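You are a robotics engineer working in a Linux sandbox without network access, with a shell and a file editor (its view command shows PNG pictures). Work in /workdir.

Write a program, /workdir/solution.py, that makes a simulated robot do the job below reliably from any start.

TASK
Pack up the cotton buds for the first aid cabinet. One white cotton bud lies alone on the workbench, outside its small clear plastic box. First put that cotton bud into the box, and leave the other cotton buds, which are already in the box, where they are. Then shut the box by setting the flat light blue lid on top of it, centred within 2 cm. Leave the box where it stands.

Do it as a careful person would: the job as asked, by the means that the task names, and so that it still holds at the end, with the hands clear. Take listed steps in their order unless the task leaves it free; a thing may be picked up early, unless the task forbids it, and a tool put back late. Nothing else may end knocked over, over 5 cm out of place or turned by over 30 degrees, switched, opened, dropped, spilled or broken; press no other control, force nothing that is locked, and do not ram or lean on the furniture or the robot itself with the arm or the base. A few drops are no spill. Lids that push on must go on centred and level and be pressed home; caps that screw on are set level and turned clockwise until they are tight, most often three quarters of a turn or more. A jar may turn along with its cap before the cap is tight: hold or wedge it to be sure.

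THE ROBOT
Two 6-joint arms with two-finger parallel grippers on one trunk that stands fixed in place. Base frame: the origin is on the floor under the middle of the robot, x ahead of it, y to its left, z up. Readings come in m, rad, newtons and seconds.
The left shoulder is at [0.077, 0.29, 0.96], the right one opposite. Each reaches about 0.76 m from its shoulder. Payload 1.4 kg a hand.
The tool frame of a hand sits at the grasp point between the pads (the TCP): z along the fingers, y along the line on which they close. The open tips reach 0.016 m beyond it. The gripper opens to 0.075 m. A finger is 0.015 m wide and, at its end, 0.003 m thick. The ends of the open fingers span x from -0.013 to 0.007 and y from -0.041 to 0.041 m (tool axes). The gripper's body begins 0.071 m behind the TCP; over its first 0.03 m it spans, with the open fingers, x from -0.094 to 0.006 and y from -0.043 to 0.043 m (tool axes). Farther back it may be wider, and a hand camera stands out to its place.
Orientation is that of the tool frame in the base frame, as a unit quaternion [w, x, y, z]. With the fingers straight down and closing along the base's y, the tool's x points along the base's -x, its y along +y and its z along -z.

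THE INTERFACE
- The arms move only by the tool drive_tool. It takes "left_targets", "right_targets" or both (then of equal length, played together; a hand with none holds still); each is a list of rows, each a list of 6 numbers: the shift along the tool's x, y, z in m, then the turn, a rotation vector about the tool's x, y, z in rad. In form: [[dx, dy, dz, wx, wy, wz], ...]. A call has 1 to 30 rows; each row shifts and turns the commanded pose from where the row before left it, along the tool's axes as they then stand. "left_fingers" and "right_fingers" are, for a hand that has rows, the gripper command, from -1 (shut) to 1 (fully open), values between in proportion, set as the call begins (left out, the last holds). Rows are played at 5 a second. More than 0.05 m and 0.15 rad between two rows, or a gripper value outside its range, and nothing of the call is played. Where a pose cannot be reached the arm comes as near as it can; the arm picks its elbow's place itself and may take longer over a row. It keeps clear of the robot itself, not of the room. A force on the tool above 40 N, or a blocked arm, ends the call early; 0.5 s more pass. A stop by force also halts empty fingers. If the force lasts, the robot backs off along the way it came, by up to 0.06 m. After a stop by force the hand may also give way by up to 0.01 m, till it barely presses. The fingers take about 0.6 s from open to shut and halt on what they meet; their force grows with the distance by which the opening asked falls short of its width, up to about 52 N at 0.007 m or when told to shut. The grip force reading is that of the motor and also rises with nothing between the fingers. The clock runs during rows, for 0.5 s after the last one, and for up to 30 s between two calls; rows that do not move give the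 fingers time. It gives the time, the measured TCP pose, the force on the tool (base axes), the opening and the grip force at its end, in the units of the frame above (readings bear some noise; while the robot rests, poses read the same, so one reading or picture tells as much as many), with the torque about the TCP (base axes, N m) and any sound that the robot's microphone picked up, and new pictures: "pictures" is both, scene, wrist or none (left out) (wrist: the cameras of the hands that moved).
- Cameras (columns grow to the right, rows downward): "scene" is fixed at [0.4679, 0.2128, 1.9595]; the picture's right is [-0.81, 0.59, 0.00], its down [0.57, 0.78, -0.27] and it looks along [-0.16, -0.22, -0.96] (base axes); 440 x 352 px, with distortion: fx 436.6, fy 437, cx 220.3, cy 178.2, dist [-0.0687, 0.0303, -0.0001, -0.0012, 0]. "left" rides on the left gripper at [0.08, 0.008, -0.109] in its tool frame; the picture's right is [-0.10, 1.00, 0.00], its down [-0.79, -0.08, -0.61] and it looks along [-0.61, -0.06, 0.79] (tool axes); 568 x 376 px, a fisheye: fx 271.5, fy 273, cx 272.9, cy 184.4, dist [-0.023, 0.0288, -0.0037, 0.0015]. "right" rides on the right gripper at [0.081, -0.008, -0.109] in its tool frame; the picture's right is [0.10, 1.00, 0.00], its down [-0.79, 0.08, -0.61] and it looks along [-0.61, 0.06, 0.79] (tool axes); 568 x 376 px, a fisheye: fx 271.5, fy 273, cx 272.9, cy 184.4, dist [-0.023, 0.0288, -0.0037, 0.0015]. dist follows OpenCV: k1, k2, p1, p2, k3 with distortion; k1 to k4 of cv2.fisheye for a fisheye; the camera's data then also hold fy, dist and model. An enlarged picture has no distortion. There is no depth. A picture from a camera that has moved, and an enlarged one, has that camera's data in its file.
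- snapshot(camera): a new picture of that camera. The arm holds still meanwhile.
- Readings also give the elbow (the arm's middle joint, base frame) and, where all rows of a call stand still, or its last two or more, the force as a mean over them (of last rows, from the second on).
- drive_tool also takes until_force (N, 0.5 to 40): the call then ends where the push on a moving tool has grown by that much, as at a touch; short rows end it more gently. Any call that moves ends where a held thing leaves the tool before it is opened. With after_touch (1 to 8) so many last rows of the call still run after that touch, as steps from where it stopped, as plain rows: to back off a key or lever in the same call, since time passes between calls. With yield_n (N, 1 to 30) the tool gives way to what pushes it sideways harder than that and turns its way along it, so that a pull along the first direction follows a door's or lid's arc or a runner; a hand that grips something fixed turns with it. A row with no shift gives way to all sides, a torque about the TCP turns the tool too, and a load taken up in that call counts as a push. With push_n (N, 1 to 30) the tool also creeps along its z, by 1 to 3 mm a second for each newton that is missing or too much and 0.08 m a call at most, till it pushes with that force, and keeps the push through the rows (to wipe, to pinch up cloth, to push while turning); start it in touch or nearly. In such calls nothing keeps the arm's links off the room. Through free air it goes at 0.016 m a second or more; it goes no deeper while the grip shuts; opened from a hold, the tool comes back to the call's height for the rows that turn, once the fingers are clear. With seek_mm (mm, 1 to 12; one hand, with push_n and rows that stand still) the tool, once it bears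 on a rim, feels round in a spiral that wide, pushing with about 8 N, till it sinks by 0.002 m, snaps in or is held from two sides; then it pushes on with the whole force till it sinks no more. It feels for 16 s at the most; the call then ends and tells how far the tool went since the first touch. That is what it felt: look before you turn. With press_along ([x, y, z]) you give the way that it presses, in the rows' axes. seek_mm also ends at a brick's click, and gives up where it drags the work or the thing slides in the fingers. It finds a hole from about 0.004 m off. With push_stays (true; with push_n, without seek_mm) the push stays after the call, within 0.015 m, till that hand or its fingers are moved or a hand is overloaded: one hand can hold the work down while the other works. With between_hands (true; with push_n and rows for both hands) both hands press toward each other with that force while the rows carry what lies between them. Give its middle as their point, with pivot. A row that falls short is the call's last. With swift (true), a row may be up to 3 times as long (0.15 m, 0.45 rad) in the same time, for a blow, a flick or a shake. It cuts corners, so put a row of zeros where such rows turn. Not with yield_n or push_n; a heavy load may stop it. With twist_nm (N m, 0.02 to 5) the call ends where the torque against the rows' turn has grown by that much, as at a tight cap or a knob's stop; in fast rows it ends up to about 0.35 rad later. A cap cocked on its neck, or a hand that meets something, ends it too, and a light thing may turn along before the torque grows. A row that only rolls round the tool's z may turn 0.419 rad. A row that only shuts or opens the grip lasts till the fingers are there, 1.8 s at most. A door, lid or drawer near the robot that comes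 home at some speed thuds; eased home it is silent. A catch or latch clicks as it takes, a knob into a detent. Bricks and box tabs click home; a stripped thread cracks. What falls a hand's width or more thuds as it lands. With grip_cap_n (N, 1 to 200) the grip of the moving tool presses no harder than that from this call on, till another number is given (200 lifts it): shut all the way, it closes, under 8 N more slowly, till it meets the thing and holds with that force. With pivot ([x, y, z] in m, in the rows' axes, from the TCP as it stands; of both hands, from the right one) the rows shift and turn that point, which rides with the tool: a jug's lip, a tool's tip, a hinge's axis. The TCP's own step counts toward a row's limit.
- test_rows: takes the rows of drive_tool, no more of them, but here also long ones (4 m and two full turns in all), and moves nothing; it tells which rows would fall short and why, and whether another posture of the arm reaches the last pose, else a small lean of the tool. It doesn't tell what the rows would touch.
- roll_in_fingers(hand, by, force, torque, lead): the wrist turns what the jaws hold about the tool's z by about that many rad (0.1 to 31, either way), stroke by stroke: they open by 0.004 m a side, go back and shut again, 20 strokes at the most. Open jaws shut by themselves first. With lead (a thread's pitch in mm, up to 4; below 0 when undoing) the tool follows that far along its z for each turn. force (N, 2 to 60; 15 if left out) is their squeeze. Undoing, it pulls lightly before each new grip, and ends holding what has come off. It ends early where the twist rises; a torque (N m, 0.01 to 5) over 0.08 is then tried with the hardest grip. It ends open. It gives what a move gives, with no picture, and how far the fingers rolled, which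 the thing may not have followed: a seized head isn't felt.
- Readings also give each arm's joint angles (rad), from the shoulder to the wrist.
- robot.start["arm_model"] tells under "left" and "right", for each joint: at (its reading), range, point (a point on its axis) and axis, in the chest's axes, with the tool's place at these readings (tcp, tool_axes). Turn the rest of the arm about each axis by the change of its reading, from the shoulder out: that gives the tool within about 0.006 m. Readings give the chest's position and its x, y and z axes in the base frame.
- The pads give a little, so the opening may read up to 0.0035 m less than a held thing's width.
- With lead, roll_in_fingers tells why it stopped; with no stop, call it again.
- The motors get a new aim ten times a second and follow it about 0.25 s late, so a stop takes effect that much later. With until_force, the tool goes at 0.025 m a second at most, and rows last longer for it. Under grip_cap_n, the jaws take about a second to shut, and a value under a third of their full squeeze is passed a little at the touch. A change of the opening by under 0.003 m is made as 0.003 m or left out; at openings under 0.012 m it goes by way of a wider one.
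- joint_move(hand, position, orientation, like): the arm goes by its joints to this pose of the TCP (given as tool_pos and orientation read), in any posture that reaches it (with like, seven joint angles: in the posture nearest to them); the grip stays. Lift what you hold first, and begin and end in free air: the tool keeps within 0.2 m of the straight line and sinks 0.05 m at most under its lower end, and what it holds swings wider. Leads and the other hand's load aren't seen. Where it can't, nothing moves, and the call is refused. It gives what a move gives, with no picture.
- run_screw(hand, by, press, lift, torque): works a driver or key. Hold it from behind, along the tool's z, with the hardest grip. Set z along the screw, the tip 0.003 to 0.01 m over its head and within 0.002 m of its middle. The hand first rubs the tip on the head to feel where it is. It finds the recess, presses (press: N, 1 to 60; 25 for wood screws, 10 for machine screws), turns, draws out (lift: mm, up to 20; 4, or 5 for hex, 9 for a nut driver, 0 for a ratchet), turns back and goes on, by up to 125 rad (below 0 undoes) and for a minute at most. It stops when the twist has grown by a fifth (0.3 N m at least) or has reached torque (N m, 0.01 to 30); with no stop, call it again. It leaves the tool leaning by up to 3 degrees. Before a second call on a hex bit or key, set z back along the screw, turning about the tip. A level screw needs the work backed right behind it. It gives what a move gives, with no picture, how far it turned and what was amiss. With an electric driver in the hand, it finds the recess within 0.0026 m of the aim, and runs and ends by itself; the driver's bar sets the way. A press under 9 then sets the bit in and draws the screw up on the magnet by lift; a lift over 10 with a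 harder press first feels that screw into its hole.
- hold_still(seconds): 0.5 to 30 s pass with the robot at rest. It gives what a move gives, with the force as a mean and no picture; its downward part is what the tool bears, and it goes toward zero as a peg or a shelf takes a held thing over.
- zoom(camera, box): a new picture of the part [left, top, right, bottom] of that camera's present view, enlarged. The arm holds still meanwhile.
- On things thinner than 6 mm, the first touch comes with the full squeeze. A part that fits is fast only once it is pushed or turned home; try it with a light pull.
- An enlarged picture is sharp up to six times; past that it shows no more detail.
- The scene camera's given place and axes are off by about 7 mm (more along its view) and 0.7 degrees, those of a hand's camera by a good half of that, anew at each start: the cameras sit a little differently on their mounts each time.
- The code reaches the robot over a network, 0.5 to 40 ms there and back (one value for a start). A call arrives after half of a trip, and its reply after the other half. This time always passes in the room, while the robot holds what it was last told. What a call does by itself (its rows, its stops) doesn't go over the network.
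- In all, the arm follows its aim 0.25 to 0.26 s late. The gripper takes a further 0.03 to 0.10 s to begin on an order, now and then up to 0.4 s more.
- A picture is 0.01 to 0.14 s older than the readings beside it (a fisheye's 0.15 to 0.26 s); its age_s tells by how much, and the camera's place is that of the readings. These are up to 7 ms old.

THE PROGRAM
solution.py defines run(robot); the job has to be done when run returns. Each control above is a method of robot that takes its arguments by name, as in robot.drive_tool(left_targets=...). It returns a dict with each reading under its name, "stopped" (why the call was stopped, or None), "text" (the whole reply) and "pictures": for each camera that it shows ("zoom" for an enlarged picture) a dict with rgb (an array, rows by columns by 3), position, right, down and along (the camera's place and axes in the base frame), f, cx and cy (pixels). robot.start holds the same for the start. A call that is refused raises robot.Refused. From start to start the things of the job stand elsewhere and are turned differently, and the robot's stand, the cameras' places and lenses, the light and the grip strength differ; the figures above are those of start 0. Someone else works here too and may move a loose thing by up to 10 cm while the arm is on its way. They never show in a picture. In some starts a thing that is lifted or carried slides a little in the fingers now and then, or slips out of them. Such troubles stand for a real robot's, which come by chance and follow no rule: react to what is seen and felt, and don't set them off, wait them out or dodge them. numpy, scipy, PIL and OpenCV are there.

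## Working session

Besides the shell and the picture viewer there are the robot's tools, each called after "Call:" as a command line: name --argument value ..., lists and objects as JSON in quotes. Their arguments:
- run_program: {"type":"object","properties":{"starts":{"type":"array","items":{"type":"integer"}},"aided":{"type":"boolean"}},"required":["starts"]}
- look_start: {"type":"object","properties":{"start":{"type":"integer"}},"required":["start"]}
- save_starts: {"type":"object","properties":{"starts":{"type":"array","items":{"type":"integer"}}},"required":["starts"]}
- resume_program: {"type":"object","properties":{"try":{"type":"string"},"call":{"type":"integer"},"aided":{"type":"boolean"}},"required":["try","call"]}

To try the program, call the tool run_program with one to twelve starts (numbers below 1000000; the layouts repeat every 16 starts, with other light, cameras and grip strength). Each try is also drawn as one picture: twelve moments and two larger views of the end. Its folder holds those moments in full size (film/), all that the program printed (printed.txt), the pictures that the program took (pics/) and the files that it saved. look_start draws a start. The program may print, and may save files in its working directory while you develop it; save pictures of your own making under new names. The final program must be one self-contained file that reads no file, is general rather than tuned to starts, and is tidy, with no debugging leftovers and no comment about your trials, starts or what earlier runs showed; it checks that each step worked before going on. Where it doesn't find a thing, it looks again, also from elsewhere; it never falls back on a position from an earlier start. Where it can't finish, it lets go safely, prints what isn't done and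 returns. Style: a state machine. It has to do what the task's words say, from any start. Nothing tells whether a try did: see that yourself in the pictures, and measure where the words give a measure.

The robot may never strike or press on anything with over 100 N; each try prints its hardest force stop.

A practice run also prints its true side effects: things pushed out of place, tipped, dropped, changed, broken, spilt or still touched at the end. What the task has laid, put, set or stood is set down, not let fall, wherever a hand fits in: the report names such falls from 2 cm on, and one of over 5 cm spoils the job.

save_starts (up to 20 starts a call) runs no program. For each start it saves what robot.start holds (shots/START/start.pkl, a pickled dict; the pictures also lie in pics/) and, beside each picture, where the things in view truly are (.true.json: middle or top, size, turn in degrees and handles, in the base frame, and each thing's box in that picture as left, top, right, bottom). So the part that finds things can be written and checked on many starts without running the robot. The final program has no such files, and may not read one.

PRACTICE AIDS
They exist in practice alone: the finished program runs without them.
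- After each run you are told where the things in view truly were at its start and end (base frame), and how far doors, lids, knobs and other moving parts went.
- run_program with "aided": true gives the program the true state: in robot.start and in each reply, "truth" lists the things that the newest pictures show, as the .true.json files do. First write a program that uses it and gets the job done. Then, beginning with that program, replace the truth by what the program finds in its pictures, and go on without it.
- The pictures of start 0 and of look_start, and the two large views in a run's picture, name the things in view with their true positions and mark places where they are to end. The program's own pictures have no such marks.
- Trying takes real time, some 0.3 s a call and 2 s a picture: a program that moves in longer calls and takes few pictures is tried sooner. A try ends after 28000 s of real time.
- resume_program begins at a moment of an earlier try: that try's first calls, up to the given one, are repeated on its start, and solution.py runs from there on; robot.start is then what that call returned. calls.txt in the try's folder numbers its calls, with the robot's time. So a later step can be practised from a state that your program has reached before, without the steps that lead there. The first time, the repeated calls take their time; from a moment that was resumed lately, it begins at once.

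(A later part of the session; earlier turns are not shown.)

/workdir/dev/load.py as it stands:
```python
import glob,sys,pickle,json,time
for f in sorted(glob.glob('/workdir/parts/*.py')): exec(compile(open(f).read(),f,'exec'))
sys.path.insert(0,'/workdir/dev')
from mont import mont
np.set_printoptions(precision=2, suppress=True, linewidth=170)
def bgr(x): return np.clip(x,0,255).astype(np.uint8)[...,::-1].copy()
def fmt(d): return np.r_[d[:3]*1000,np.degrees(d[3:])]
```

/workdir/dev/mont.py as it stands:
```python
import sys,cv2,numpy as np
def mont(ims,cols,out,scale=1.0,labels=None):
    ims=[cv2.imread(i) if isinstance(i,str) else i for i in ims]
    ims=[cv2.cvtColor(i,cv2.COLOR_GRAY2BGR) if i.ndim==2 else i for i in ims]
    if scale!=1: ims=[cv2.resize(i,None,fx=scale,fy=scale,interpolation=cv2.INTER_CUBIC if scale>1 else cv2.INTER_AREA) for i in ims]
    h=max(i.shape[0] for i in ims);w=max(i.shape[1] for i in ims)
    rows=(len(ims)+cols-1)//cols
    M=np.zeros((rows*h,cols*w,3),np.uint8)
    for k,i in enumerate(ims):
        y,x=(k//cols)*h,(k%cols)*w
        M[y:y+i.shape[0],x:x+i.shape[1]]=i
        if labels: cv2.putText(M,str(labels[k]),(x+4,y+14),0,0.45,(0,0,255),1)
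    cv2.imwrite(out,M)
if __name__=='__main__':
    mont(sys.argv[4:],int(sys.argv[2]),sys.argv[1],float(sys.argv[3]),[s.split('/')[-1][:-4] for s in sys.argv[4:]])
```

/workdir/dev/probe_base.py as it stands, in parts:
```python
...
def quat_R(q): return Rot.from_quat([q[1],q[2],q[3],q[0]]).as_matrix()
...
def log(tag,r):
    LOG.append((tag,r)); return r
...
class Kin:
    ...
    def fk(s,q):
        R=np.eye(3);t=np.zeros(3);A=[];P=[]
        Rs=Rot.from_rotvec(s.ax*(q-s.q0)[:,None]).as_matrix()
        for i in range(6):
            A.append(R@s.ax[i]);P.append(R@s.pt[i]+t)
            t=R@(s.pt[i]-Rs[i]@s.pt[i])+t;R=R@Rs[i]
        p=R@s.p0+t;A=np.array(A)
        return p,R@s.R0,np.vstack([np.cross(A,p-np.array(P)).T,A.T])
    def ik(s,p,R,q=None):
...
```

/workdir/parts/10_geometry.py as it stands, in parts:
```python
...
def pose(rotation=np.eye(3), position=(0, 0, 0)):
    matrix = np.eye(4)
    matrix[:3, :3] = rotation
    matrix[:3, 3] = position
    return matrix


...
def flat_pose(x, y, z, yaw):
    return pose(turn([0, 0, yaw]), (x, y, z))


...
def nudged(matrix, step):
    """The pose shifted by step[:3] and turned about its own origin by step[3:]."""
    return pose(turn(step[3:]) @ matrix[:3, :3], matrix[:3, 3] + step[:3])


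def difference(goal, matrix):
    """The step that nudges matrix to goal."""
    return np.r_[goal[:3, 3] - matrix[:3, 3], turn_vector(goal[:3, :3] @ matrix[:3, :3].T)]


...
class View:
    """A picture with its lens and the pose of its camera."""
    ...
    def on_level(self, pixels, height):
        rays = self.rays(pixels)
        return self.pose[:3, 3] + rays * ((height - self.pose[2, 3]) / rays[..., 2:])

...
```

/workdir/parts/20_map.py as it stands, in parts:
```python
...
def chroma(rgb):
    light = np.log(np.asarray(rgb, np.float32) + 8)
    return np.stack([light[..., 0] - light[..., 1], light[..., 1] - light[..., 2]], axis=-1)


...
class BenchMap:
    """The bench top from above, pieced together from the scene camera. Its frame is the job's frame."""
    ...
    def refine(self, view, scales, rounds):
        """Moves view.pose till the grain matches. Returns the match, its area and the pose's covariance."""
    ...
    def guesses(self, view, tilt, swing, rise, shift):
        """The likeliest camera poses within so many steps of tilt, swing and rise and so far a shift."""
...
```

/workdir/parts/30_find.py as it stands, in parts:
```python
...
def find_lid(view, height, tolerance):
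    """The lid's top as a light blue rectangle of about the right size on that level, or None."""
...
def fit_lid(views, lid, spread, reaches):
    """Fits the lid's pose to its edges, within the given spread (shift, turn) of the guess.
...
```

View /workdir/v1.png

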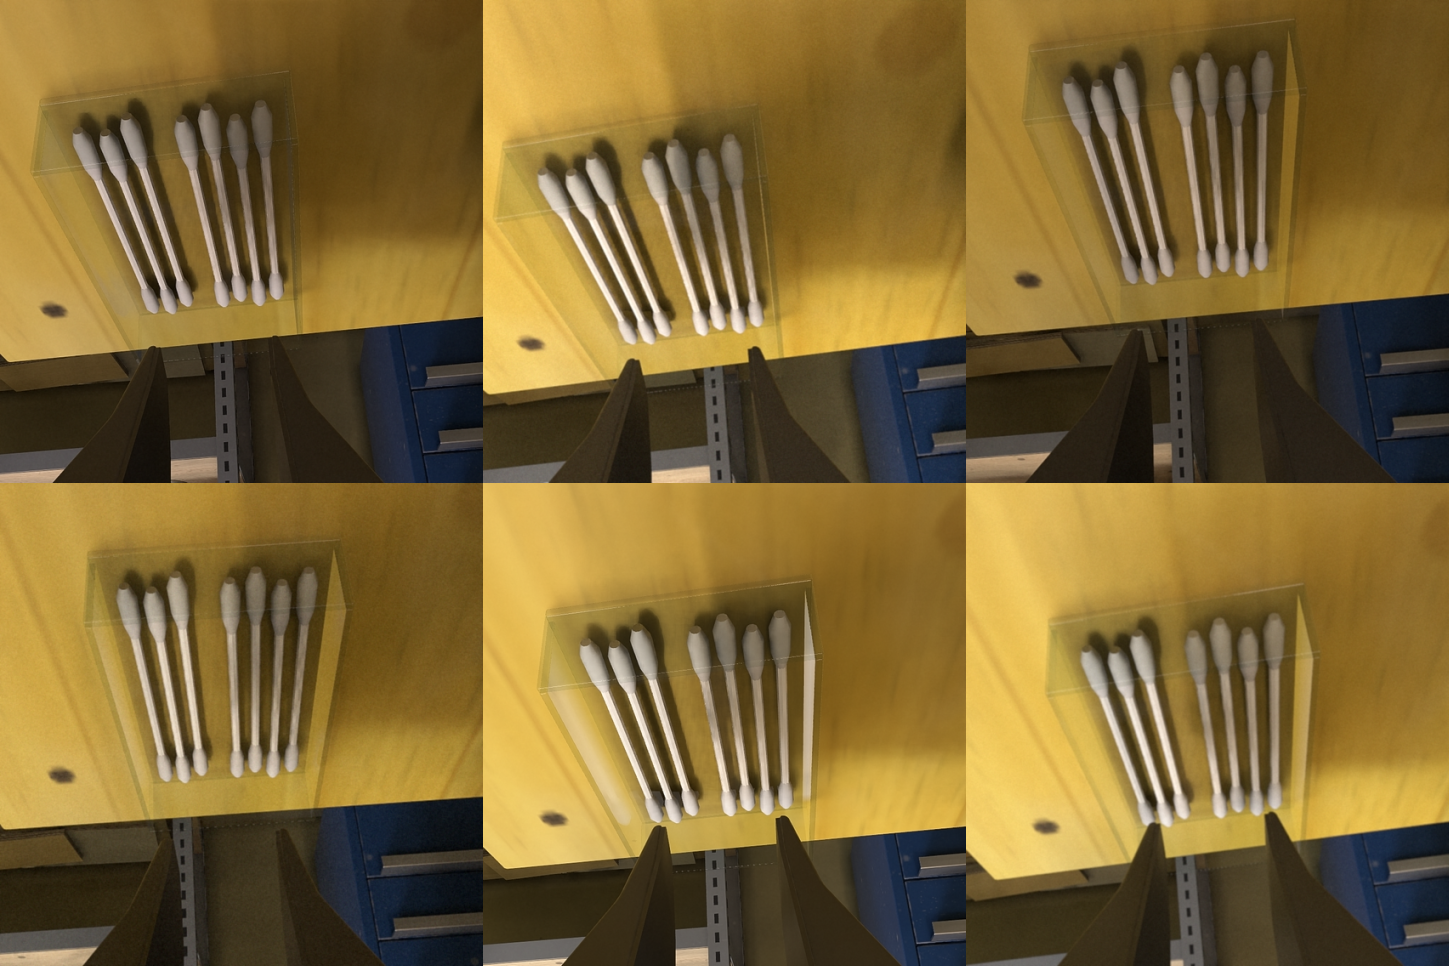

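View /workdir/v2.png

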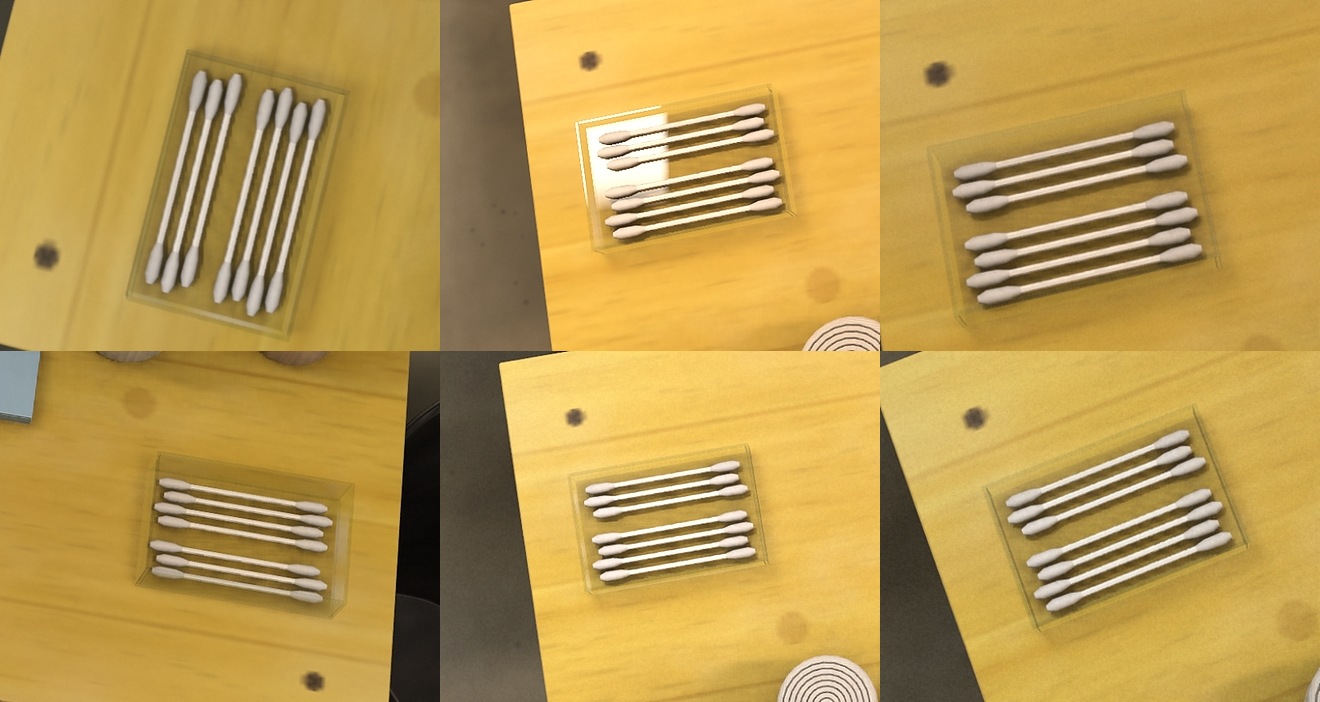

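```bash
cd /workdir; cat > dev/t11.py <<'EOF'
exec(open('dev/load.py').read())
from probe_base import Kin,quat_R
out={}
for s in (12,8,7,4,13,27):
    L=pickle.load(open(f'runs/003_start{s}/log.pkl','rb'));D=dict(L)
    V=lambda r:View(list(r['pictures'].values())[0])
    st=D['start'];K=Kin(st,'left')
    T=json.load(open(f'shots/{s%16}/pics/000_scene.true.json'))['things'];lid=[t for t in T if t['name']=='cotton bud box lid'][0]
    z=V(D['zlid']);l=flat_pose(*z.on_level(z.size/2.,0.7875),0)
    import builtins
    def lid_coloured(rgb):
        tint=chroma(rgb);return (tint[...,0]<0.02)&(tint[...,0]>-0.3)&(np.abs(tint[...,1]+0.05)<0.2)&(rgb[...,1]>55)
    l=find_lid(z,0.7875,0.25)
    l,sh=fit_lid([z],l,np.array([.02,.02,.05,1e-5,1e-5,.1]),(20,6,3))
    h=l[2,3]-LID[2]
    M=BenchMap([V(r) for t,r in L if t in('scene','tile')],h)
    res=[]
    for t,r in L:
        if t in('Lbud','Lbox','Llid') and r.get('pictures'):
            v=View(r['pictures']['left']);p0=v.pose.copy();best=None
            for g in M.guesses(v,2,3,2,0.04)[:2]:
                v.pose=g;M.refine(v,(2.0,7.0),25);m=M.refine(v,(1.0,4.0),12)[0]
                if best is None or m>best[0]: best=(m,v.pose.copy())
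                if m>.5:break
            Tr=pose(quat_R(r['left_orientation']),r['left_tool_pos']);Tt=best[1]@np.linalg.inv(p0)@Tr
            qr=K.ik(Tr[:3,3],Tr[:3,:3]);qt=K.ik(Tt[:3,3],Tt[:3,:3],qr)
            res.append((t,best[0],Tr,Tt,qr,qt))
            print(s,t,'%.2f'%best[0],fmt(difference(Tt,Tr)),None if qt is None else np.degrees(qt-qr))
    out[s]=(res,h,K)
    a=res[0]
    for b in res[1:]:
        if a[5] is None: continue
        p,R,_=K.fk(b[4]+a[5]-a[4]);print('    pred',b[0],'joint',fmt(difference(b[3],pose(R,p))),'nudge',fmt(difference(b[3],nudged(b[2],difference(a[3],a[2])))))
pickle.dump({s:(o[0],o[1]) for s,o in out.items()},open('dev/t11.pkl','wb'))
EOF
time python dev/t11.py
```

```text
12 Lbud 0.81 [ 7.797   3.3234 -0.9086  1.8724  1.0019 -1.8006] [-0.3456  2.8928 -4.1507  3.4944  0.6588 -2.5685]
12 Lbud 0.78 [ 8.7144  3.0951 -1.2224  1.8812  1.0757 -1.8377] [-0.3625  2.8116 -4.5246  4.0569  0.6117 -2.6349]
12 Lbox 0.79 [12.4969  4.8754 -3.9854  2.2118  0.2307 -1.5137] [-0.9473  5.0229 -8.7374  6.4386  0.5407 -3.0568]
12 Lbox 0.80 [13.5399  4.9605 -3.9662  2.454   0.1823 -1.4052] [-0.9386  4.7238 -8.4348  6.5818  0.8611 -3.0109]
12 Llid 0.73 [ 1.0065  4.445  -3.2385  2.2178  2.0063 -1.9317] [-0.3233  2.0126 -3.3621  3.5283 -0.1085 -2.6239]
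12 Llid 0.72 [ 0.9373  4.494  -3.1111  2.1742  1.9984 -1.9478] [-0.3162  1.9064 -3.2306  3.4485 -0.0718 -2.6309]
    pred Lbud joint [ 0.2374 -0.064   1.845   0.0065  0.0934 -0.0587] nudge [ 0.9175 -0.2283 -0.3139  0.0097  0.0742 -0.036 ]
    pred Lbox joint [7.0509 1.1594 2.8931 0.2369 0.2091 0.1329] nudge [ 4.6999  1.552  -3.0769  0.3296 -0.781   0.2712]
    pred Lbox joint [7.7397 1.6113 3.2996 0.5499 0.1487 0.2667] nudge [ 5.7429  1.6371 -3.0577  0.572  -0.8349  0.3767]
    pred Llid joint [-3.3953 -1.115   2.7819 -0.6037  0.2114 -0.4519] nudge [-6.7904  1.1216 -2.3299  0.3602  1.0007 -0.1179]
    pred Llid joint [-3.427  -1.0742  3.1673 -0.6015  0.1472 -0.4341] nudge [-6.8597  1.1706 -2.2025  0.3162  0.9938 -0.1338]
8 Lbud 0.69 [  8.4029  15.612  -11.5118   1.918   -0.8726  -3.4399] [-1.9355  1.3506  0.563  -0.5344  0.0657 -5.9236]
8 Lbud 0.64 [  8.5792  16.0295 -11.3391   2.026   -0.7403  -3.4875] [-1.9672  1.8695 -0.3378  0.0445  0.0208 -6.0168]
8 Lbox 0.71 [ 13.091   12.2354 -16.0258   2.12    -1.752   -3.1191] [-1.2915  2.0781 -0.9019  0.9451  0.8199 -5.4629]
8 Lbox 0.71 [ 13.4236  14.0547 -16.4887   1.7906  -1.5854  -3.1663] [-1.5177  2.081  -0.7471  0.7299  0.6151 -5.5673]
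8 Llid 0.61 [  0.1103  17.0387 -12.5661   3.5108   1.107   -3.6573] [-1.241   0.2206  2.1573 -1.2081 -0.1756 -5.7027]
8 Llid 0.63 [  0.2295  17.0546 -13.0621   3.5441   0.9941  -3.5088] [-1.2109  0.4139  1.9944 -1.3211 -0.0236 -5.5975]
    pred Lbud joint [ 2.0463 -0.778   0.0827  0.065   0.1639 -0.0692] nudge [ 0.1763  0.4175  0.1728  0.1123  0.1298 -0.0446]
    pred Lbox joint [-4.669  -1.5787 -0.8764  1.0091  0.2841  0.0403] nudge [ 4.6882 -3.3766 -4.5139  0.173  -0.8901  0.3073]
    pred Lbox joint [-2.8001 -0.9729 -1.314   0.8512  0.3041  0.0815] nudge [ 5.0207 -1.5573 -4.9768 -0.1508 -0.713   0.2605]
    pred Llid joint [-5.9669 -4.9447  1.7697 -0.4046 -0.0833 -0.6203] nudge [-8.2926  1.4267 -1.0542  1.653   1.9335 -0.1729]
    pred Llid joint [-5.0922 -5.403   1.3263 -0.3818 -0.2261 -0.4911] nudge [-8.1733  1.4426 -1.5503  1.6817  1.8173 -0.0261]
7 Lbud 0.74 [11.7622 -9.728  11.8401  0.2637 -0.0971  0.1553] [ 0.5302  2.4448 -5.873   3.3738  0.5187  0.5369]
7 Lbud 0.71 [12.6706 -9.7786 11.7987  0.3443  0.0029  0.1185] [ 0.4653  1.6188 -5.5722  4.0438  0.4929  0.4385]
7 Lbox 0.75 [10.9315 -8.78    8.9929  0.7801 -0.184   0.3206] [ -0.0649   5.124  -11.3411   6.7049   0.6933  -0.0403]
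7 Lbox 0.74 [11.1362 -8.5377  8.7428  0.4407 -0.0586  0.1657] [-0.2137  3.7938 -9.028   5.5908  0.2846 -0.1849]
7 Llid 0.68 [11.1202 -8.7414 10.6739  0.8617 -0.0808 -0.4674] [ 0.0946  3.2203 -7.7766  4.8256  0.4519 -0.6929]
7 Llid 0.70 [11.426  -8.7537 10.9479  1.0112 -0.0223 -0.3424] [ 0.1158  3.1392 -7.9033  5.2066  0.5953 -0.5805]
    pred Lbud joint [-2.253   1.8552  3.2402  0.0754  0.1009 -0.0342] nudge [ 0.9085 -0.0506 -0.0414  0.0805  0.1002 -0.0365]
    pred Lbox joint [ 8.7952 -0.4271  2.2381  0.5274 -0.0637  0.1703] nudge [-0.8307  0.948  -2.8472  0.5164 -0.0867  0.1655]
    pred Lbox joint [7.6885 1.3608 2.6652 0.1755 0.0745 0.0226] nudge [-0.626   1.1903 -3.0973  0.177   0.0387  0.0106]
    pred Llid joint [ 3.9976  2.3052  2.2168  0.8532  0.2567 -0.6185] nudge [-0.642   0.9866 -1.1662  0.5985  0.0185 -0.6221]
    pred Llid joint [ 3.6987  2.7841  3.0816  0.9953  0.3287 -0.4867] nudge [-0.3362  0.9743 -0.8922  0.7478  0.0769 -0.4969]
4 Lbud 0.66 [  4.2156  -6.6526 -10.3807   1.9473  -0.4749   2.149 ] [ 1.7809  1.8464 -0.1204 -2.2234  3.2214  3.095 ]
4 Lbud 0.67 [  4.8246  -6.8869 -10.2906   1.8898  -0.4165   2.1205] [ 1.7522  2.3764 -0.9861 -1.8506  3.1757  3.0208]
4 Lbox 0.68 [  4.2845  -7.3146 -13.3173   2.5128  -0.7836   2.4438] [ 1.2797  3.2227 -3.0945  0.0014  3.6149  2.7322]
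4 Lbox 0.69 [  4.7379  -6.3127 -13.2383   2.365   -0.7998   2.3389] [ 1.0899  3.2249 -3.2012  0.0701  3.3677  2.5444]
4 Llid 0.57 [ -1.7535 -16.6388  -9.7743   0.4983  -1.2707   2.0461] [ 2.4154  2.1413 -1.0633 -0.8267  3.1815  3.4806]
4 Llid 0.56 [ -1.6939 -16.8297  -9.7186   0.6919  -1.3722   2.1456] [ 2.4816  2.3549 -1.5072 -0.5026  3.3593  3.6263]
    pred Lbud joint [ 2.7186 -0.9493  0.1341 -0.0075  0.0257 -0.0554] nudge [ 0.609  -0.2344  0.09   -0.0585  0.0578 -0.0277]
    pred Lbox joint [5.8916 2.6978 1.5046 0.709  0.044  0.3308] nudge [ 0.0689 -0.662  -2.9367  0.57   -0.303   0.292 ]
    pred Lbox joint [7.637  2.5874 1.7384 0.5187 0.0822 0.2581] nudge [ 0.5222  0.3399 -2.8576  0.423  -0.3202  0.1862]
    pred Llid joint [-3.9774 -4.7297  0.75    0.1637  0.6383 -0.3395] nudge [-5.9691 -9.9862  0.6063 -1.4333 -0.8209 -0.1224]
    pred Llid joint [-3.3532 -5.345   0.9807  0.2682  0.6179 -0.1954] nudge [ -5.9096 -10.1771   0.662   -1.2382  -0.9205  -0.0239]
13 Lbud 0.81 [ -5.3641   5.7195 -16.0238   1.1407   0.144   -1.7671] [-0.0931  0.1879  3.3049 -2.3882  0.2294 -2.129 ]
13 Lbud 0.71 [ -5.3312   5.8076 -15.846    1.1681   0.1667  -1.8272] [-0.1173  1.0651  2.2421 -2.1044  0.1824 -2.2282]
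13 Lbox 0.76 [ -1.4574   6.9585 -19.8104   1.2345  -0.3543  -1.7148] [-0.1792 -1.7928  7.5538 -4.3325  0.3026 -2.3246]
13 Lbox 0.75 [ -1.62     6.9135 -20.7844   1.5296  -0.1964  -1.5918] [-0.0989  0.6177  3.1436 -2.0686  0.5498 -2.1402]
13 Llid 0.72 [ -6.7182   5.2958 -17.1173   1.5821   1.0071  -2.3562] [-0.0969  0.3372  3.1941 -2.5565 -0.3322 -2.6918]
13 Llid 0.72 [ -6.7986   5.071  -16.7816   1.608    0.8955  -2.3434] [-0.0722  0.3054  3.1869 -2.6065 -0.327  -2.6874]
    pred Lbud joint [ 3.3009 -1.5499 -1.3256  0.0255  0.0711 -0.0826] nudge [ 0.0328  0.0881  0.1778  0.0277  0.0228 -0.0599]
    pred Lbox joint [-2.7885  4.4245 -2.5145  0.2784  0.0843 -0.0562] nudge [ 3.9066  1.239  -3.7865  0.0862 -0.5002  0.0472]
    pred Lbox joint [-0.3926  1.8079 -3.5748  0.6299  0.1938  0.1045] nudge [ 3.744   1.194  -4.7605  0.3838 -0.3481  0.1714]
    pred Llid joint [ 0.326  -1.4892 -0.5959 -0.21    0.1074 -0.7437] nudge [-1.3542 -0.4237 -1.0934  0.454   0.8619 -0.5811]
    pred Llid joint [ 0.5159 -1.8032 -0.1983 -0.2267  0.0134 -0.7694] nudge [-1.4346 -0.6486 -0.7578  0.4782  0.7498 -0.5694]
27 Lbud 0.71 [-4.7043 12.7353  1.9033  2.8468 -2.0761 -2.3966] [-0.0097 -2.4565  2.8395 -0.2613  2.366  -3.5727]
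27 Lbud 0.62 [-4.2889 12.4414  1.4458  2.9312 -2.0328 -2.4522] [-0.0005 -2.1103  2.7071 -0.318   2.3454 -3.6873]
27 Lbox 0.66 [-2.1408 13.496  -3.5292  2.4432 -3.0714 -2.1463] [ 0.2244 -5.3662 10.5063 -4.4304  2.8376 -3.4851]
27 Lbox 0.63 [-2.1187 14.2545 -3.7064  2.3587 -2.8626 -2.3787] [ 0.1202 -3.4784  7.0021 -2.6778  2.6448 -3.6252]
27 Llid 0.62 [-9.5378  2.5434 -0.0045  3.5625 -1.0226 -2.4743] [ 1.2238 -3.6052  7.1047 -3.2107  2.4883 -2.9145]
27 Llid 0.65 [-9.2576  2.8866  0.0876  3.6055 -0.8022 -2.4837] [ 1.1701 -2.7313  5.4039 -2.2234  2.4725 -2.8666]
    pred Lbud joint [ 0.2958 -0.2092 -1.6378  0.0816  0.1103 -0.1212] nudge [ 0.4154 -0.2939 -0.4575  0.0863  0.0429 -0.0529]
    pred Lbox joint [ -5.8466   4.5934 -10.4913   0.7194   0.1463   0.0271] nudge [ 2.5635  0.7607 -5.4325 -0.4285 -0.9922  0.2179]
    pred Lbox joint [ -5.4695   4.9769 -10.5667   0.6996   0.2993  -0.0773] nudge [ 2.5857  1.5192 -5.6097 -0.5043 -0.7761 -0.0105]
    pred Llid joint [-8.1878 -9.4967 -9.3069 -0.1834  0.0631 -0.6297] nudge [ -4.8335 -10.1919  -1.9078   0.7386   1.0395  -0.0385]
    pred Llid joint [-7.6495 -9.2045 -9.3591 -0.1184  0.1835 -0.5394] nudge [-4.5532 -9.8487 -1.8157  0.7863  1.259  -0.0417]
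real	1m8.338s
user	1m8.542s
sys	0m0.372s
```

```bash
cd /workdir; head -40 runs/006_start3/out.txt; python - <<'EOF'
import pickle
L=pickle.load(open('runs/004_start6/log.pkl','rb'))
for n,k,r in L:
    if n=='drive_tool' and ('until_force' in k or 'left_fingers' in k):
        print({a:(b if 'targets' not in a else len(b)) for a,b in k.items()});print(r['text'][:700]);print()
print(L[0][2].keys())
print(L[0][2]['arm_model']['left']['range'])
EOF
```

```text
arrive 9.4 [4.3 1.1 5.3] [-0.6 -0.7  0.9] [ -6.4 -12.6   5.2 -11.7   3.3   8.5]
still 10.9 [4.3 1.1 5.3] [-0.6 -0.7  0.9] [ -6.4 -12.6   5.2 -11.7   3.3   8.5]
still 12.4 [4.3 1.  5.3] [-0.6 -0.7  0.9] [ -6.3 -12.3   4.6 -11.5   3.4   8.6]
still 13.9 [4.3 1.  5.3] [-0.6 -0.7  0.7] [ -6.3 -12.1   4.3 -10.8   2.8   5.7]
still 15.4 [4.3 0.9 5.3] [-0.6 -0.7  0.7] [ -6.1 -11.8   3.8 -10.6   2.9   5.9]
still 16.9 [4.3 0.9 5.3] [-0.6 -0.7  0.7] [ -6.1 -11.8   3.8 -10.6   2.9   5.9]
hold 20.4 [4.3 0.8 5.2] [-0.6 -0.7  0.7] [ -6.  -11.4   3.5 -10.8   2.9   6. ]
hold 23.9 [4.4 0.7 5.2] [-0.6 -0.7  0.7] [ -5.9 -10.7   2.3 -10.2   2.9   6. ]
pulse0 25.2 [2.1 0.7 3.7] [-0.3 -0.3  0.2] [-3.8 -6.2 -2.   0.7 -0.8  0.8]
pulse1 26.6 [0.4 0.3 2.4] [-0.1  0.1 -0. ] [-1.5 -1.1 -7.6  9.2 -2.5 -1.2]
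pulse2 27.9 [-1.5  0.3 -1.6] [ 0.2  0.3 -0.2] [ 1.2  2.   1.6  2.8 -1.6 -1.3]
pulse3 29.3 [-1.  -0.4 -0.7] [ 0.  0. -0.] [ 2.1 -2.   6.6 -5.3  0.8  2.1]
pulse4 30.6 [-0.8 -0.   0.3] [ 0.   0.2 -0. ] [ 0.5 -0.8  0.1  2.6 -1.7  0.5]
pulse0 31.9 [-3.4  2.7 -7.7] [0.7 0.8 0. ] [ 0.2  5.9 16.3 -3.6 -0.5  0.9]
pulse1 33.2 [-0.5  0.9 -1.2] [0.1 0.1 0.1] [-0.7 -1.7  7.1 -3.6  0.3  1.8]
pulse2 34.8 [ 0.4  0.3 -0.9] [ 0.1  0.1 -0. ] [-1.   3.3 -2.9  2.1 -0.4 -1.5]
pulse3 36.1 [-0.3  0.  -1.4] [ 0.1  0.1 -0. ] [ 0.4  2.   1.4 -1.5  0.1 -0.1]
pulse4 37.4 [1.2 0.3 1.4] [-0.1 -0.1  0.1] [-2.3 -0.2 -5.   3.4 -0.8 -0.3]
pulse0 38.7 [ 0.4 -1.   3.7] [-0.3 -0.4  0.2] [ 1.4 -7.8  1.  -2.6  2.5  4.3]
pulse1 40.0 [-1.7 -0.4  2. ] [ 0.   0.3 -0.1] [ 1.5 -1.8 -5.1 10.5 -3.3  1.4]
pulse2 41.3 [ 0.4 -0.3  0.3] [-0.2 -0.  -0.1] [-1.   0.1 -0.5 -1.3 -2.8 -1.5]
pulse3 42.6 [ 0.3 -0.5 -0.2] [-0.1  0.1  0.1] [-0.4  2.9 -4.   0.7 -1.5  2.9]
pulse4 44.0 [-0.6  0.2 -1.3] [0.2 0.2 0.1] [0.4 2.4 0.3 0.9 0.7 2.5]
pulse0 45.3 [-0.  -0.9 -0.1] [ 0.1 -0.   0.2] [ 2.1  2.2 -3.5  0.   3.2  4.7]
pulse1 46.6 [ 0.7  0.4 -0.6] [-0.1  0.2 -0.1] [-2.8  4.8 -6.2  4.6 -4.8 -2.6]
pulse2 47.9 [-0.3  0.  -1.1] [-0.1  0.2 -0.1] [-0.9  2.6 -0.1 -0.  -4.1 -0.6]
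pulse3 49.2 [-1.7  1.8 -3.8] [ 0.4  0.6 -0.1] [-0.9  5.1  3.7  4.2 -1.6 -1.8]
pulse4 50.5 [-1.3  1.2 -1. ] [0.2 0.2 0.1] [-0.1 -3.5  9.6 -2.4  0.5  2. ]
pulse0 51.9 [ 0.1 -1.8  3.9] [-0.4 -0.4 -0.1] [ 2.3 -8.4  2.  -4.9 -0.1  1.6]
pulse1 53.4 [ 1.1 -0.7  3.4] [-0.2 -0.  -0. ] [ -1.1   2.6 -17.9  13.6  -2.3  -0.3]
pulse2 54.7 [ 0.1  0.3 -0.7] [0.1 0.1 0.1] [-0.5  2.5 -2.5  2.2  0.3  0.5]
pulse3 56.0 [ 0.2 -0.6 -1.2] [-0.2 -0.2  0. ] [  0.6  -1.2   7.7 -10.9   0.3   1.4]
pulse4 57.3 [-0.8 -0.  -1.8] [ 0.1  0.1 -0. ] [ 1.1  0.4  5.9 -4.6  0.4  0.7]
dither0 61.2 [ 2.3 -0.4  4.2] [-0.5 -0.5 -0. ] [-2.9 -7.  -1.6 -2.8 -2.  -3.1]
dither1 65.2 [ 0.4 -0.1 -1.3] [0.  0.  0.2] [-0.4  2.5  0.7 -3.7  0.4  2.5]
dither0 69.1 [-0.7 -0.8 -3.5] [0.  0.2 0.1] [ 1.5  5.1  4.9 -9.1 -0.9  4.4]
dither1 73.0 [-2.   0.6 -3.6] [0.2 0.5 0. ] [ 0.5  3.   8.  -3.4 -3.3  2.5]
dither0 76.9 [-0.6 -0.9  1.4] [ 0.  0. -0.] [ 2.3 -0.5 -4.8  4.5  0.8  2.3]
dither1 80.8 [-0.7  0.5 -3.5] [0.1 0.3 0.1] [-0.4  3.4  7.2 -6.9 -1.6  2.1]
dither0 84.8 [-0.1  1.3  0.4] [-0.2 -0.  -0. ] [-2.5 -6.6 10.7 -5.2 -2.8 -1.8]
{'left_fingers': 1, 'left_targets': 6}
time: 12.8
left_tool_pos: [0.3863, 0.0687, 0.8449]
left_orientation: [0.252, 0.25, 0.932, -0.073]
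left_wrist_force: [0.6, 0.5, 2.0]
left_mean force: [0.51, 0.51, 1.74]
left_moment: [-0.02, 0.04, -0.02]
left_grip_width: 0.0751
left_grip_force: 0.0
left_joint angles: [0.623, 0.323, 0.0, 2.056, 0.232, 1.611, 0.089]
left_elbow: [0.1441, 0.2389, 1.2101]
right_tool_pos: [0.2485, -0.4709, 1.0207]
right_orientation: [-0.003, 0.002, 1.0, -0.007]
right_wrist_force: [-1.8, 2.4, -2.1]
right_mean force: [-2.26, 1.79, -2.07]
right_moment: [-0.1, 0.01, -0.03]
right_grip_width: 0.0751
right_grip_force: 0.1
right_joint angles: [-0.627, 0.068, 0.0, 1.593, 1.475, 1.585, -0.621]
right_elbow: [0.091, -0.322, 1.2

{'left_fingers': 0, 'left_targets': 6}
time: 14.8
left_tool_pos: [0.3862, 0.0686, 0.8445]
left_orientation: [0.252, 0.25, 0.932, -0.073]
left_wrist_force: [1.1, 0.7, 1.5]
left_mean force: [0.84, 0.2, 1.94]
left_moment: [0.03, 0.1, -0.01]
left_grip_width: 0.038
left_grip_force: 0.0
left_joint angles: [0.625, 0.323, 0.0, 2.058, 0.229, 1.613, 0.089]
left_elbow: [0.1441, 0.2389, 1.2101]
right_tool_pos: [0.2486, -0.4709, 1.0208]
right_orientation: [-0.003, 0.002, 1.0, -0.007]
right_wrist_force: [-2.5, 1.8, -1.6]
right_mean force: [-1.82, 1.84, -1.83]
right_moment: [-0.1, -0.02, -0.05]
right_grip_width: 0.0751
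right_grip_force: 0.0
right_joint angles: [-0.627, 0.068, 0.0, 1.593, 1.475, 1.585, -0.621]
right_elbow: [0.091, -0.322, 1.2229

{'left_fingers': -0.5, 'left_targets': 6}
time: 16.8
left_tool_pos: [0.3861, 0.069, 0.8438]
left_orientation: [0.253, 0.249, 0.932, -0.071]
left_wrist_force: [1.2, -0.2, 2.4]
left_mean force: [0.92, 0.02, 1.95]
left_moment: [0.01, 0.06, -0.02]
left_grip_width: 0.0191
left_grip_force: 0.0
left_joint angles: [0.625, 0.325, 0.0, 2.061, 0.225, 1.618, 0.091]
left_elbow: [0.1441, 0.2389, 1.2101]
right_tool_pos: [0.2486, -0.4709, 1.0208]
right_orientation: [-0.002, 0.002, 1.0, -0.007]
right_wrist_force: [-2.7, 2.4, -2.5]
right_mean force: [-1.99, 1.87, -1.95]
right_moment: [-0.06, -0.01, -0.03]
right_grip_width: 0.0751
right_grip_force: 0.0
right_joint angles: [-0.627, 0.068, 0.0, 1.593, 1.475, 1.585, -0.621]
right_elbow: [0.091, -0.322, 1

{'left_fingers': -1, 'left_targets': 6}
time: 18.8
left_tool_pos: [0.3859, 0.0689, 0.8437]
left_orientation: [0.254, 0.249, 0.932, -0.07]
left_wrist_force: [1.9, -0.5, 1.3]
left_mean force: [1.19, 0.06, 1.38]
left_moment: [-0.02, 0.03, -0.02]
left_grip_width: 0.0
left_grip_force: 44.4
left_joint angles: [0.627, 0.325, 0.0, 2.063, 0.225, 1.62, 0.091]
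left_elbow: [0.1441, 0.2389, 1.2101]
right_tool_pos: [0.2487, -0.471, 1.0208]
right_orientation: [-0.002, 0.002, 1.0, -0.007]
right_wrist_force: [-2.2, 1.5, -1.5]
right_mean force: [-1.93, 1.9, -1.66]
right_moment: [-0.08, -0.02, -0.07]
right_grip_width: 0.0751
right_grip_force: 0.1
right_joint angles: [-0.627, 0.07, 0.0, 1.593, 1.475, 1.585, -0.621]
right_elbow: [0.091, -0.322, 1.2229

{'left_fingers': 1, 'left_targets': 6}
time: 20.9
left_tool_pos: [0.3858, 0.0695, 0.8434]
left_orientation: [0.253, 0.249, 0.932, -0.069]
left_wrist_force: [-1.3, 1.1, 0.4]
left_mean force: [-0.71, 1.01, 1.1]
left_moment: [0.0, -0.02, 0.01]
left_grip_width: 0.0751
left_grip_force: 0.1
left_joint angles: [0.627, 0.325, 0.0, 2.063, 0.227, 1.621, 0.091]
left_elbow: [0.1441, 0.2389, 1.2101]
right_tool_pos: [0.2487, -0.471, 1.0209]
right_orientation: [-0.002, 0.002, 1.0, -0.007]
right_wrist_force: [-1.9, 2.0, -1.6]
right_mean force: [-1.85, 1.57, -1.76]
right_moment: [-0.07, -0.04, -0.03]
right_grip_width: 0.0751
right_grip_force: 0.0
right_joint angles: [-0.627, 0.07, 0.0, 1.593, 1.475, 1.585, -0.621]
right_elbow: [0.091, -0.322, 1.2

{'left_fingers': -0.5, 'left_targets': 6}
time: 23.1
left_tool_pos: [0.3866, 0.0693, 0.8428]
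left_orientation: [0.256, 0.248, 0.932, -0.069]
left_wrist_force: [-1.0, 0.9, 0.2]
left_mean force: [-0.39, 0.85, 0.9]
left_moment: [-0.01, -0.01, -0.02]
left_grip_width: 0.0191
left_grip_force: 0.0
left_joint angles: [0.627, 0.325, 0.0, 2.066, 0.218, 1.623, 0.093]
left_elbow: [0.1441, 0.2389, 1.2101]
right_tool_pos: [0.2487, -0.471, 1.0209]
right_orientation: [-0.002, 0.002, 1.0, -0.007]
right_wrist_force: [-1.9, 1.1, -1.7]
right_mean force: [-1.93, 1.65, -1.5]
right_moment: [-0.07, 0.02, -0.03]
right_grip_width: 0.0751
right_grip_force: 0.0
right_joint angles: [-0.627, 0.07, 0.0, 1.592, 1.475, 1.585, -0.621]
right_elbow: [0.091, -0.322, 1.

{'left_fingers': -0.5, 'left_targets': 7}
time: 73.5
left_tool_pos: [0.3853, 0.0003, 0.8625]
left_orientation: [0.26, 0.0, 0.965, -0.003]
left_wrist_force: [-2.2, 4.8, 0.2]
left_mean force: [-3.18, 5.2, -0.11]
left_moment: [-0.05, 0.01, -0.03]
left_grip_width: 0.0191
left_grip_force: 0.1
left_joint angles: [0.819, 0.504, 0.0, 1.689, 0.565, 1.943, 0.745]
left_elbow: [0.161, 0.192, 1.1912]
right_tool_pos: [0.2495, -0.4714, 1.0212]
right_orientation: [-0.001, 0.002, 1.0, -0.006]
right_wrist_force: [-0.8, 0.3, -0.4]
right_mean force: [-0.84, 0.96, -0.84]
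right_moment: [-0.07, 0.01, -0.04]
right_grip_width: 0.0751
right_grip_force: 0.0
right_joint angles: [-0.627, 0.072, 0.0, 1.588, 1.477, 1.583, -0.623]
right_elbow: [0.0912, -0.3232, 1.

{'left_targets': 16, 'until_force': 3, 'pictures': 'wrist'}
time: 86.0
left_tool_pos: [0.3847, 0.0703, 0.8356]
left_orientation: [0.251, 0.25, 0.933, -0.065]
left_wrist_force: [0.0, 0.6, -0.7]
left_moment: [0.01, -0.04, 0.06]
left_grip_width: 0.0191
left_grip_force: 0.0
left_joint angles: [0.63, 0.342, 0.0, 2.072, 0.208, 1.628, 0.091]
left_elbow: [0.1479, 0.236, 1.2089]
right_tool_pos: [0.2348, -0.4708, 1.0304]
right_orientation: [0.001, 0.015, 1.0, -0.01]
right_wrist_force: [-0.6, -0.3, -0.1]
right_moment: [-0.04, -0.01, 0.0]
right_grip_width: 0.0751
right_grip_force: 0.0
right_joint angles: [-0.658, 0.028, 0.0, 1.597, 1.503, 1.587, -0.628]
right_elbow: [0.0819, -0.3171, 1.224]
left joints allow a turn about the tool's z of: [2.269, -1.92]
chest pos

{'left_targets': 16, 'until_force': 5, 'pictures': 'wrist'}
time: 93.8
left_tool_pos: [0.3899, 0.0659, 0.8002]
left_orientation: [0.259, 0.248, 0.931, -0.072]
left_wrist_force: [1.0, -1.4, 0.0]
left_moment: [-0.01, 0.04, 0.01]
left_grip_width: 0.0191
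left_grip_force: 0.1
left_joint angles: [0.627, 0.438, 0.0, 2.114, 0.047, 1.62, 0.093]
left_elbow: [0.1669, 0.223, 1.1989]
right_tool_pos: [0.2349, -0.4707, 1.0304]
right_orientation: [0.001, 0.014, 1.0, -0.01]
right_wrist_force: [0.3, 1.3, 0.1]
right_moment: [0.03, 0.03, 0.0]
right_grip_width: 0.0751
right_grip_force: 0.0
right_joint angles: [-0.656, 0.028, 0.0, 1.597, 1.504, 1.587, -0.628]
right_elbow: [0.0819, -0.3171, 1.224]
left joints allow a turn about the tool's z of: [2.269, -1.92]
chest positio

dict_keys(['stopped', 'text', 'time', 'left_tool_pos', 'left_orientation', 'left_wrist_force', 'left_moment', 'left_grip_width', 'left_grip_force', 'left_joint angles', 'left_elbow', 'right_tool_pos', 'right_orientation', 'right_wrist_force', 'right_moment', 'right_grip_width', 'right_grip_force', 'right_joint angles', 'right_elbow', 'chest position', 'chest axes', 'truth', 'pictures', 'arm_model'])
[[-2.58309, 3.01942], [-1.53589, 2.05949], [0.0, 0.0], [0.03491, 3.05433], [-1.53589, 1.53589], [0.03491, 3.10669], [-2.05949, 2.05949]]
```

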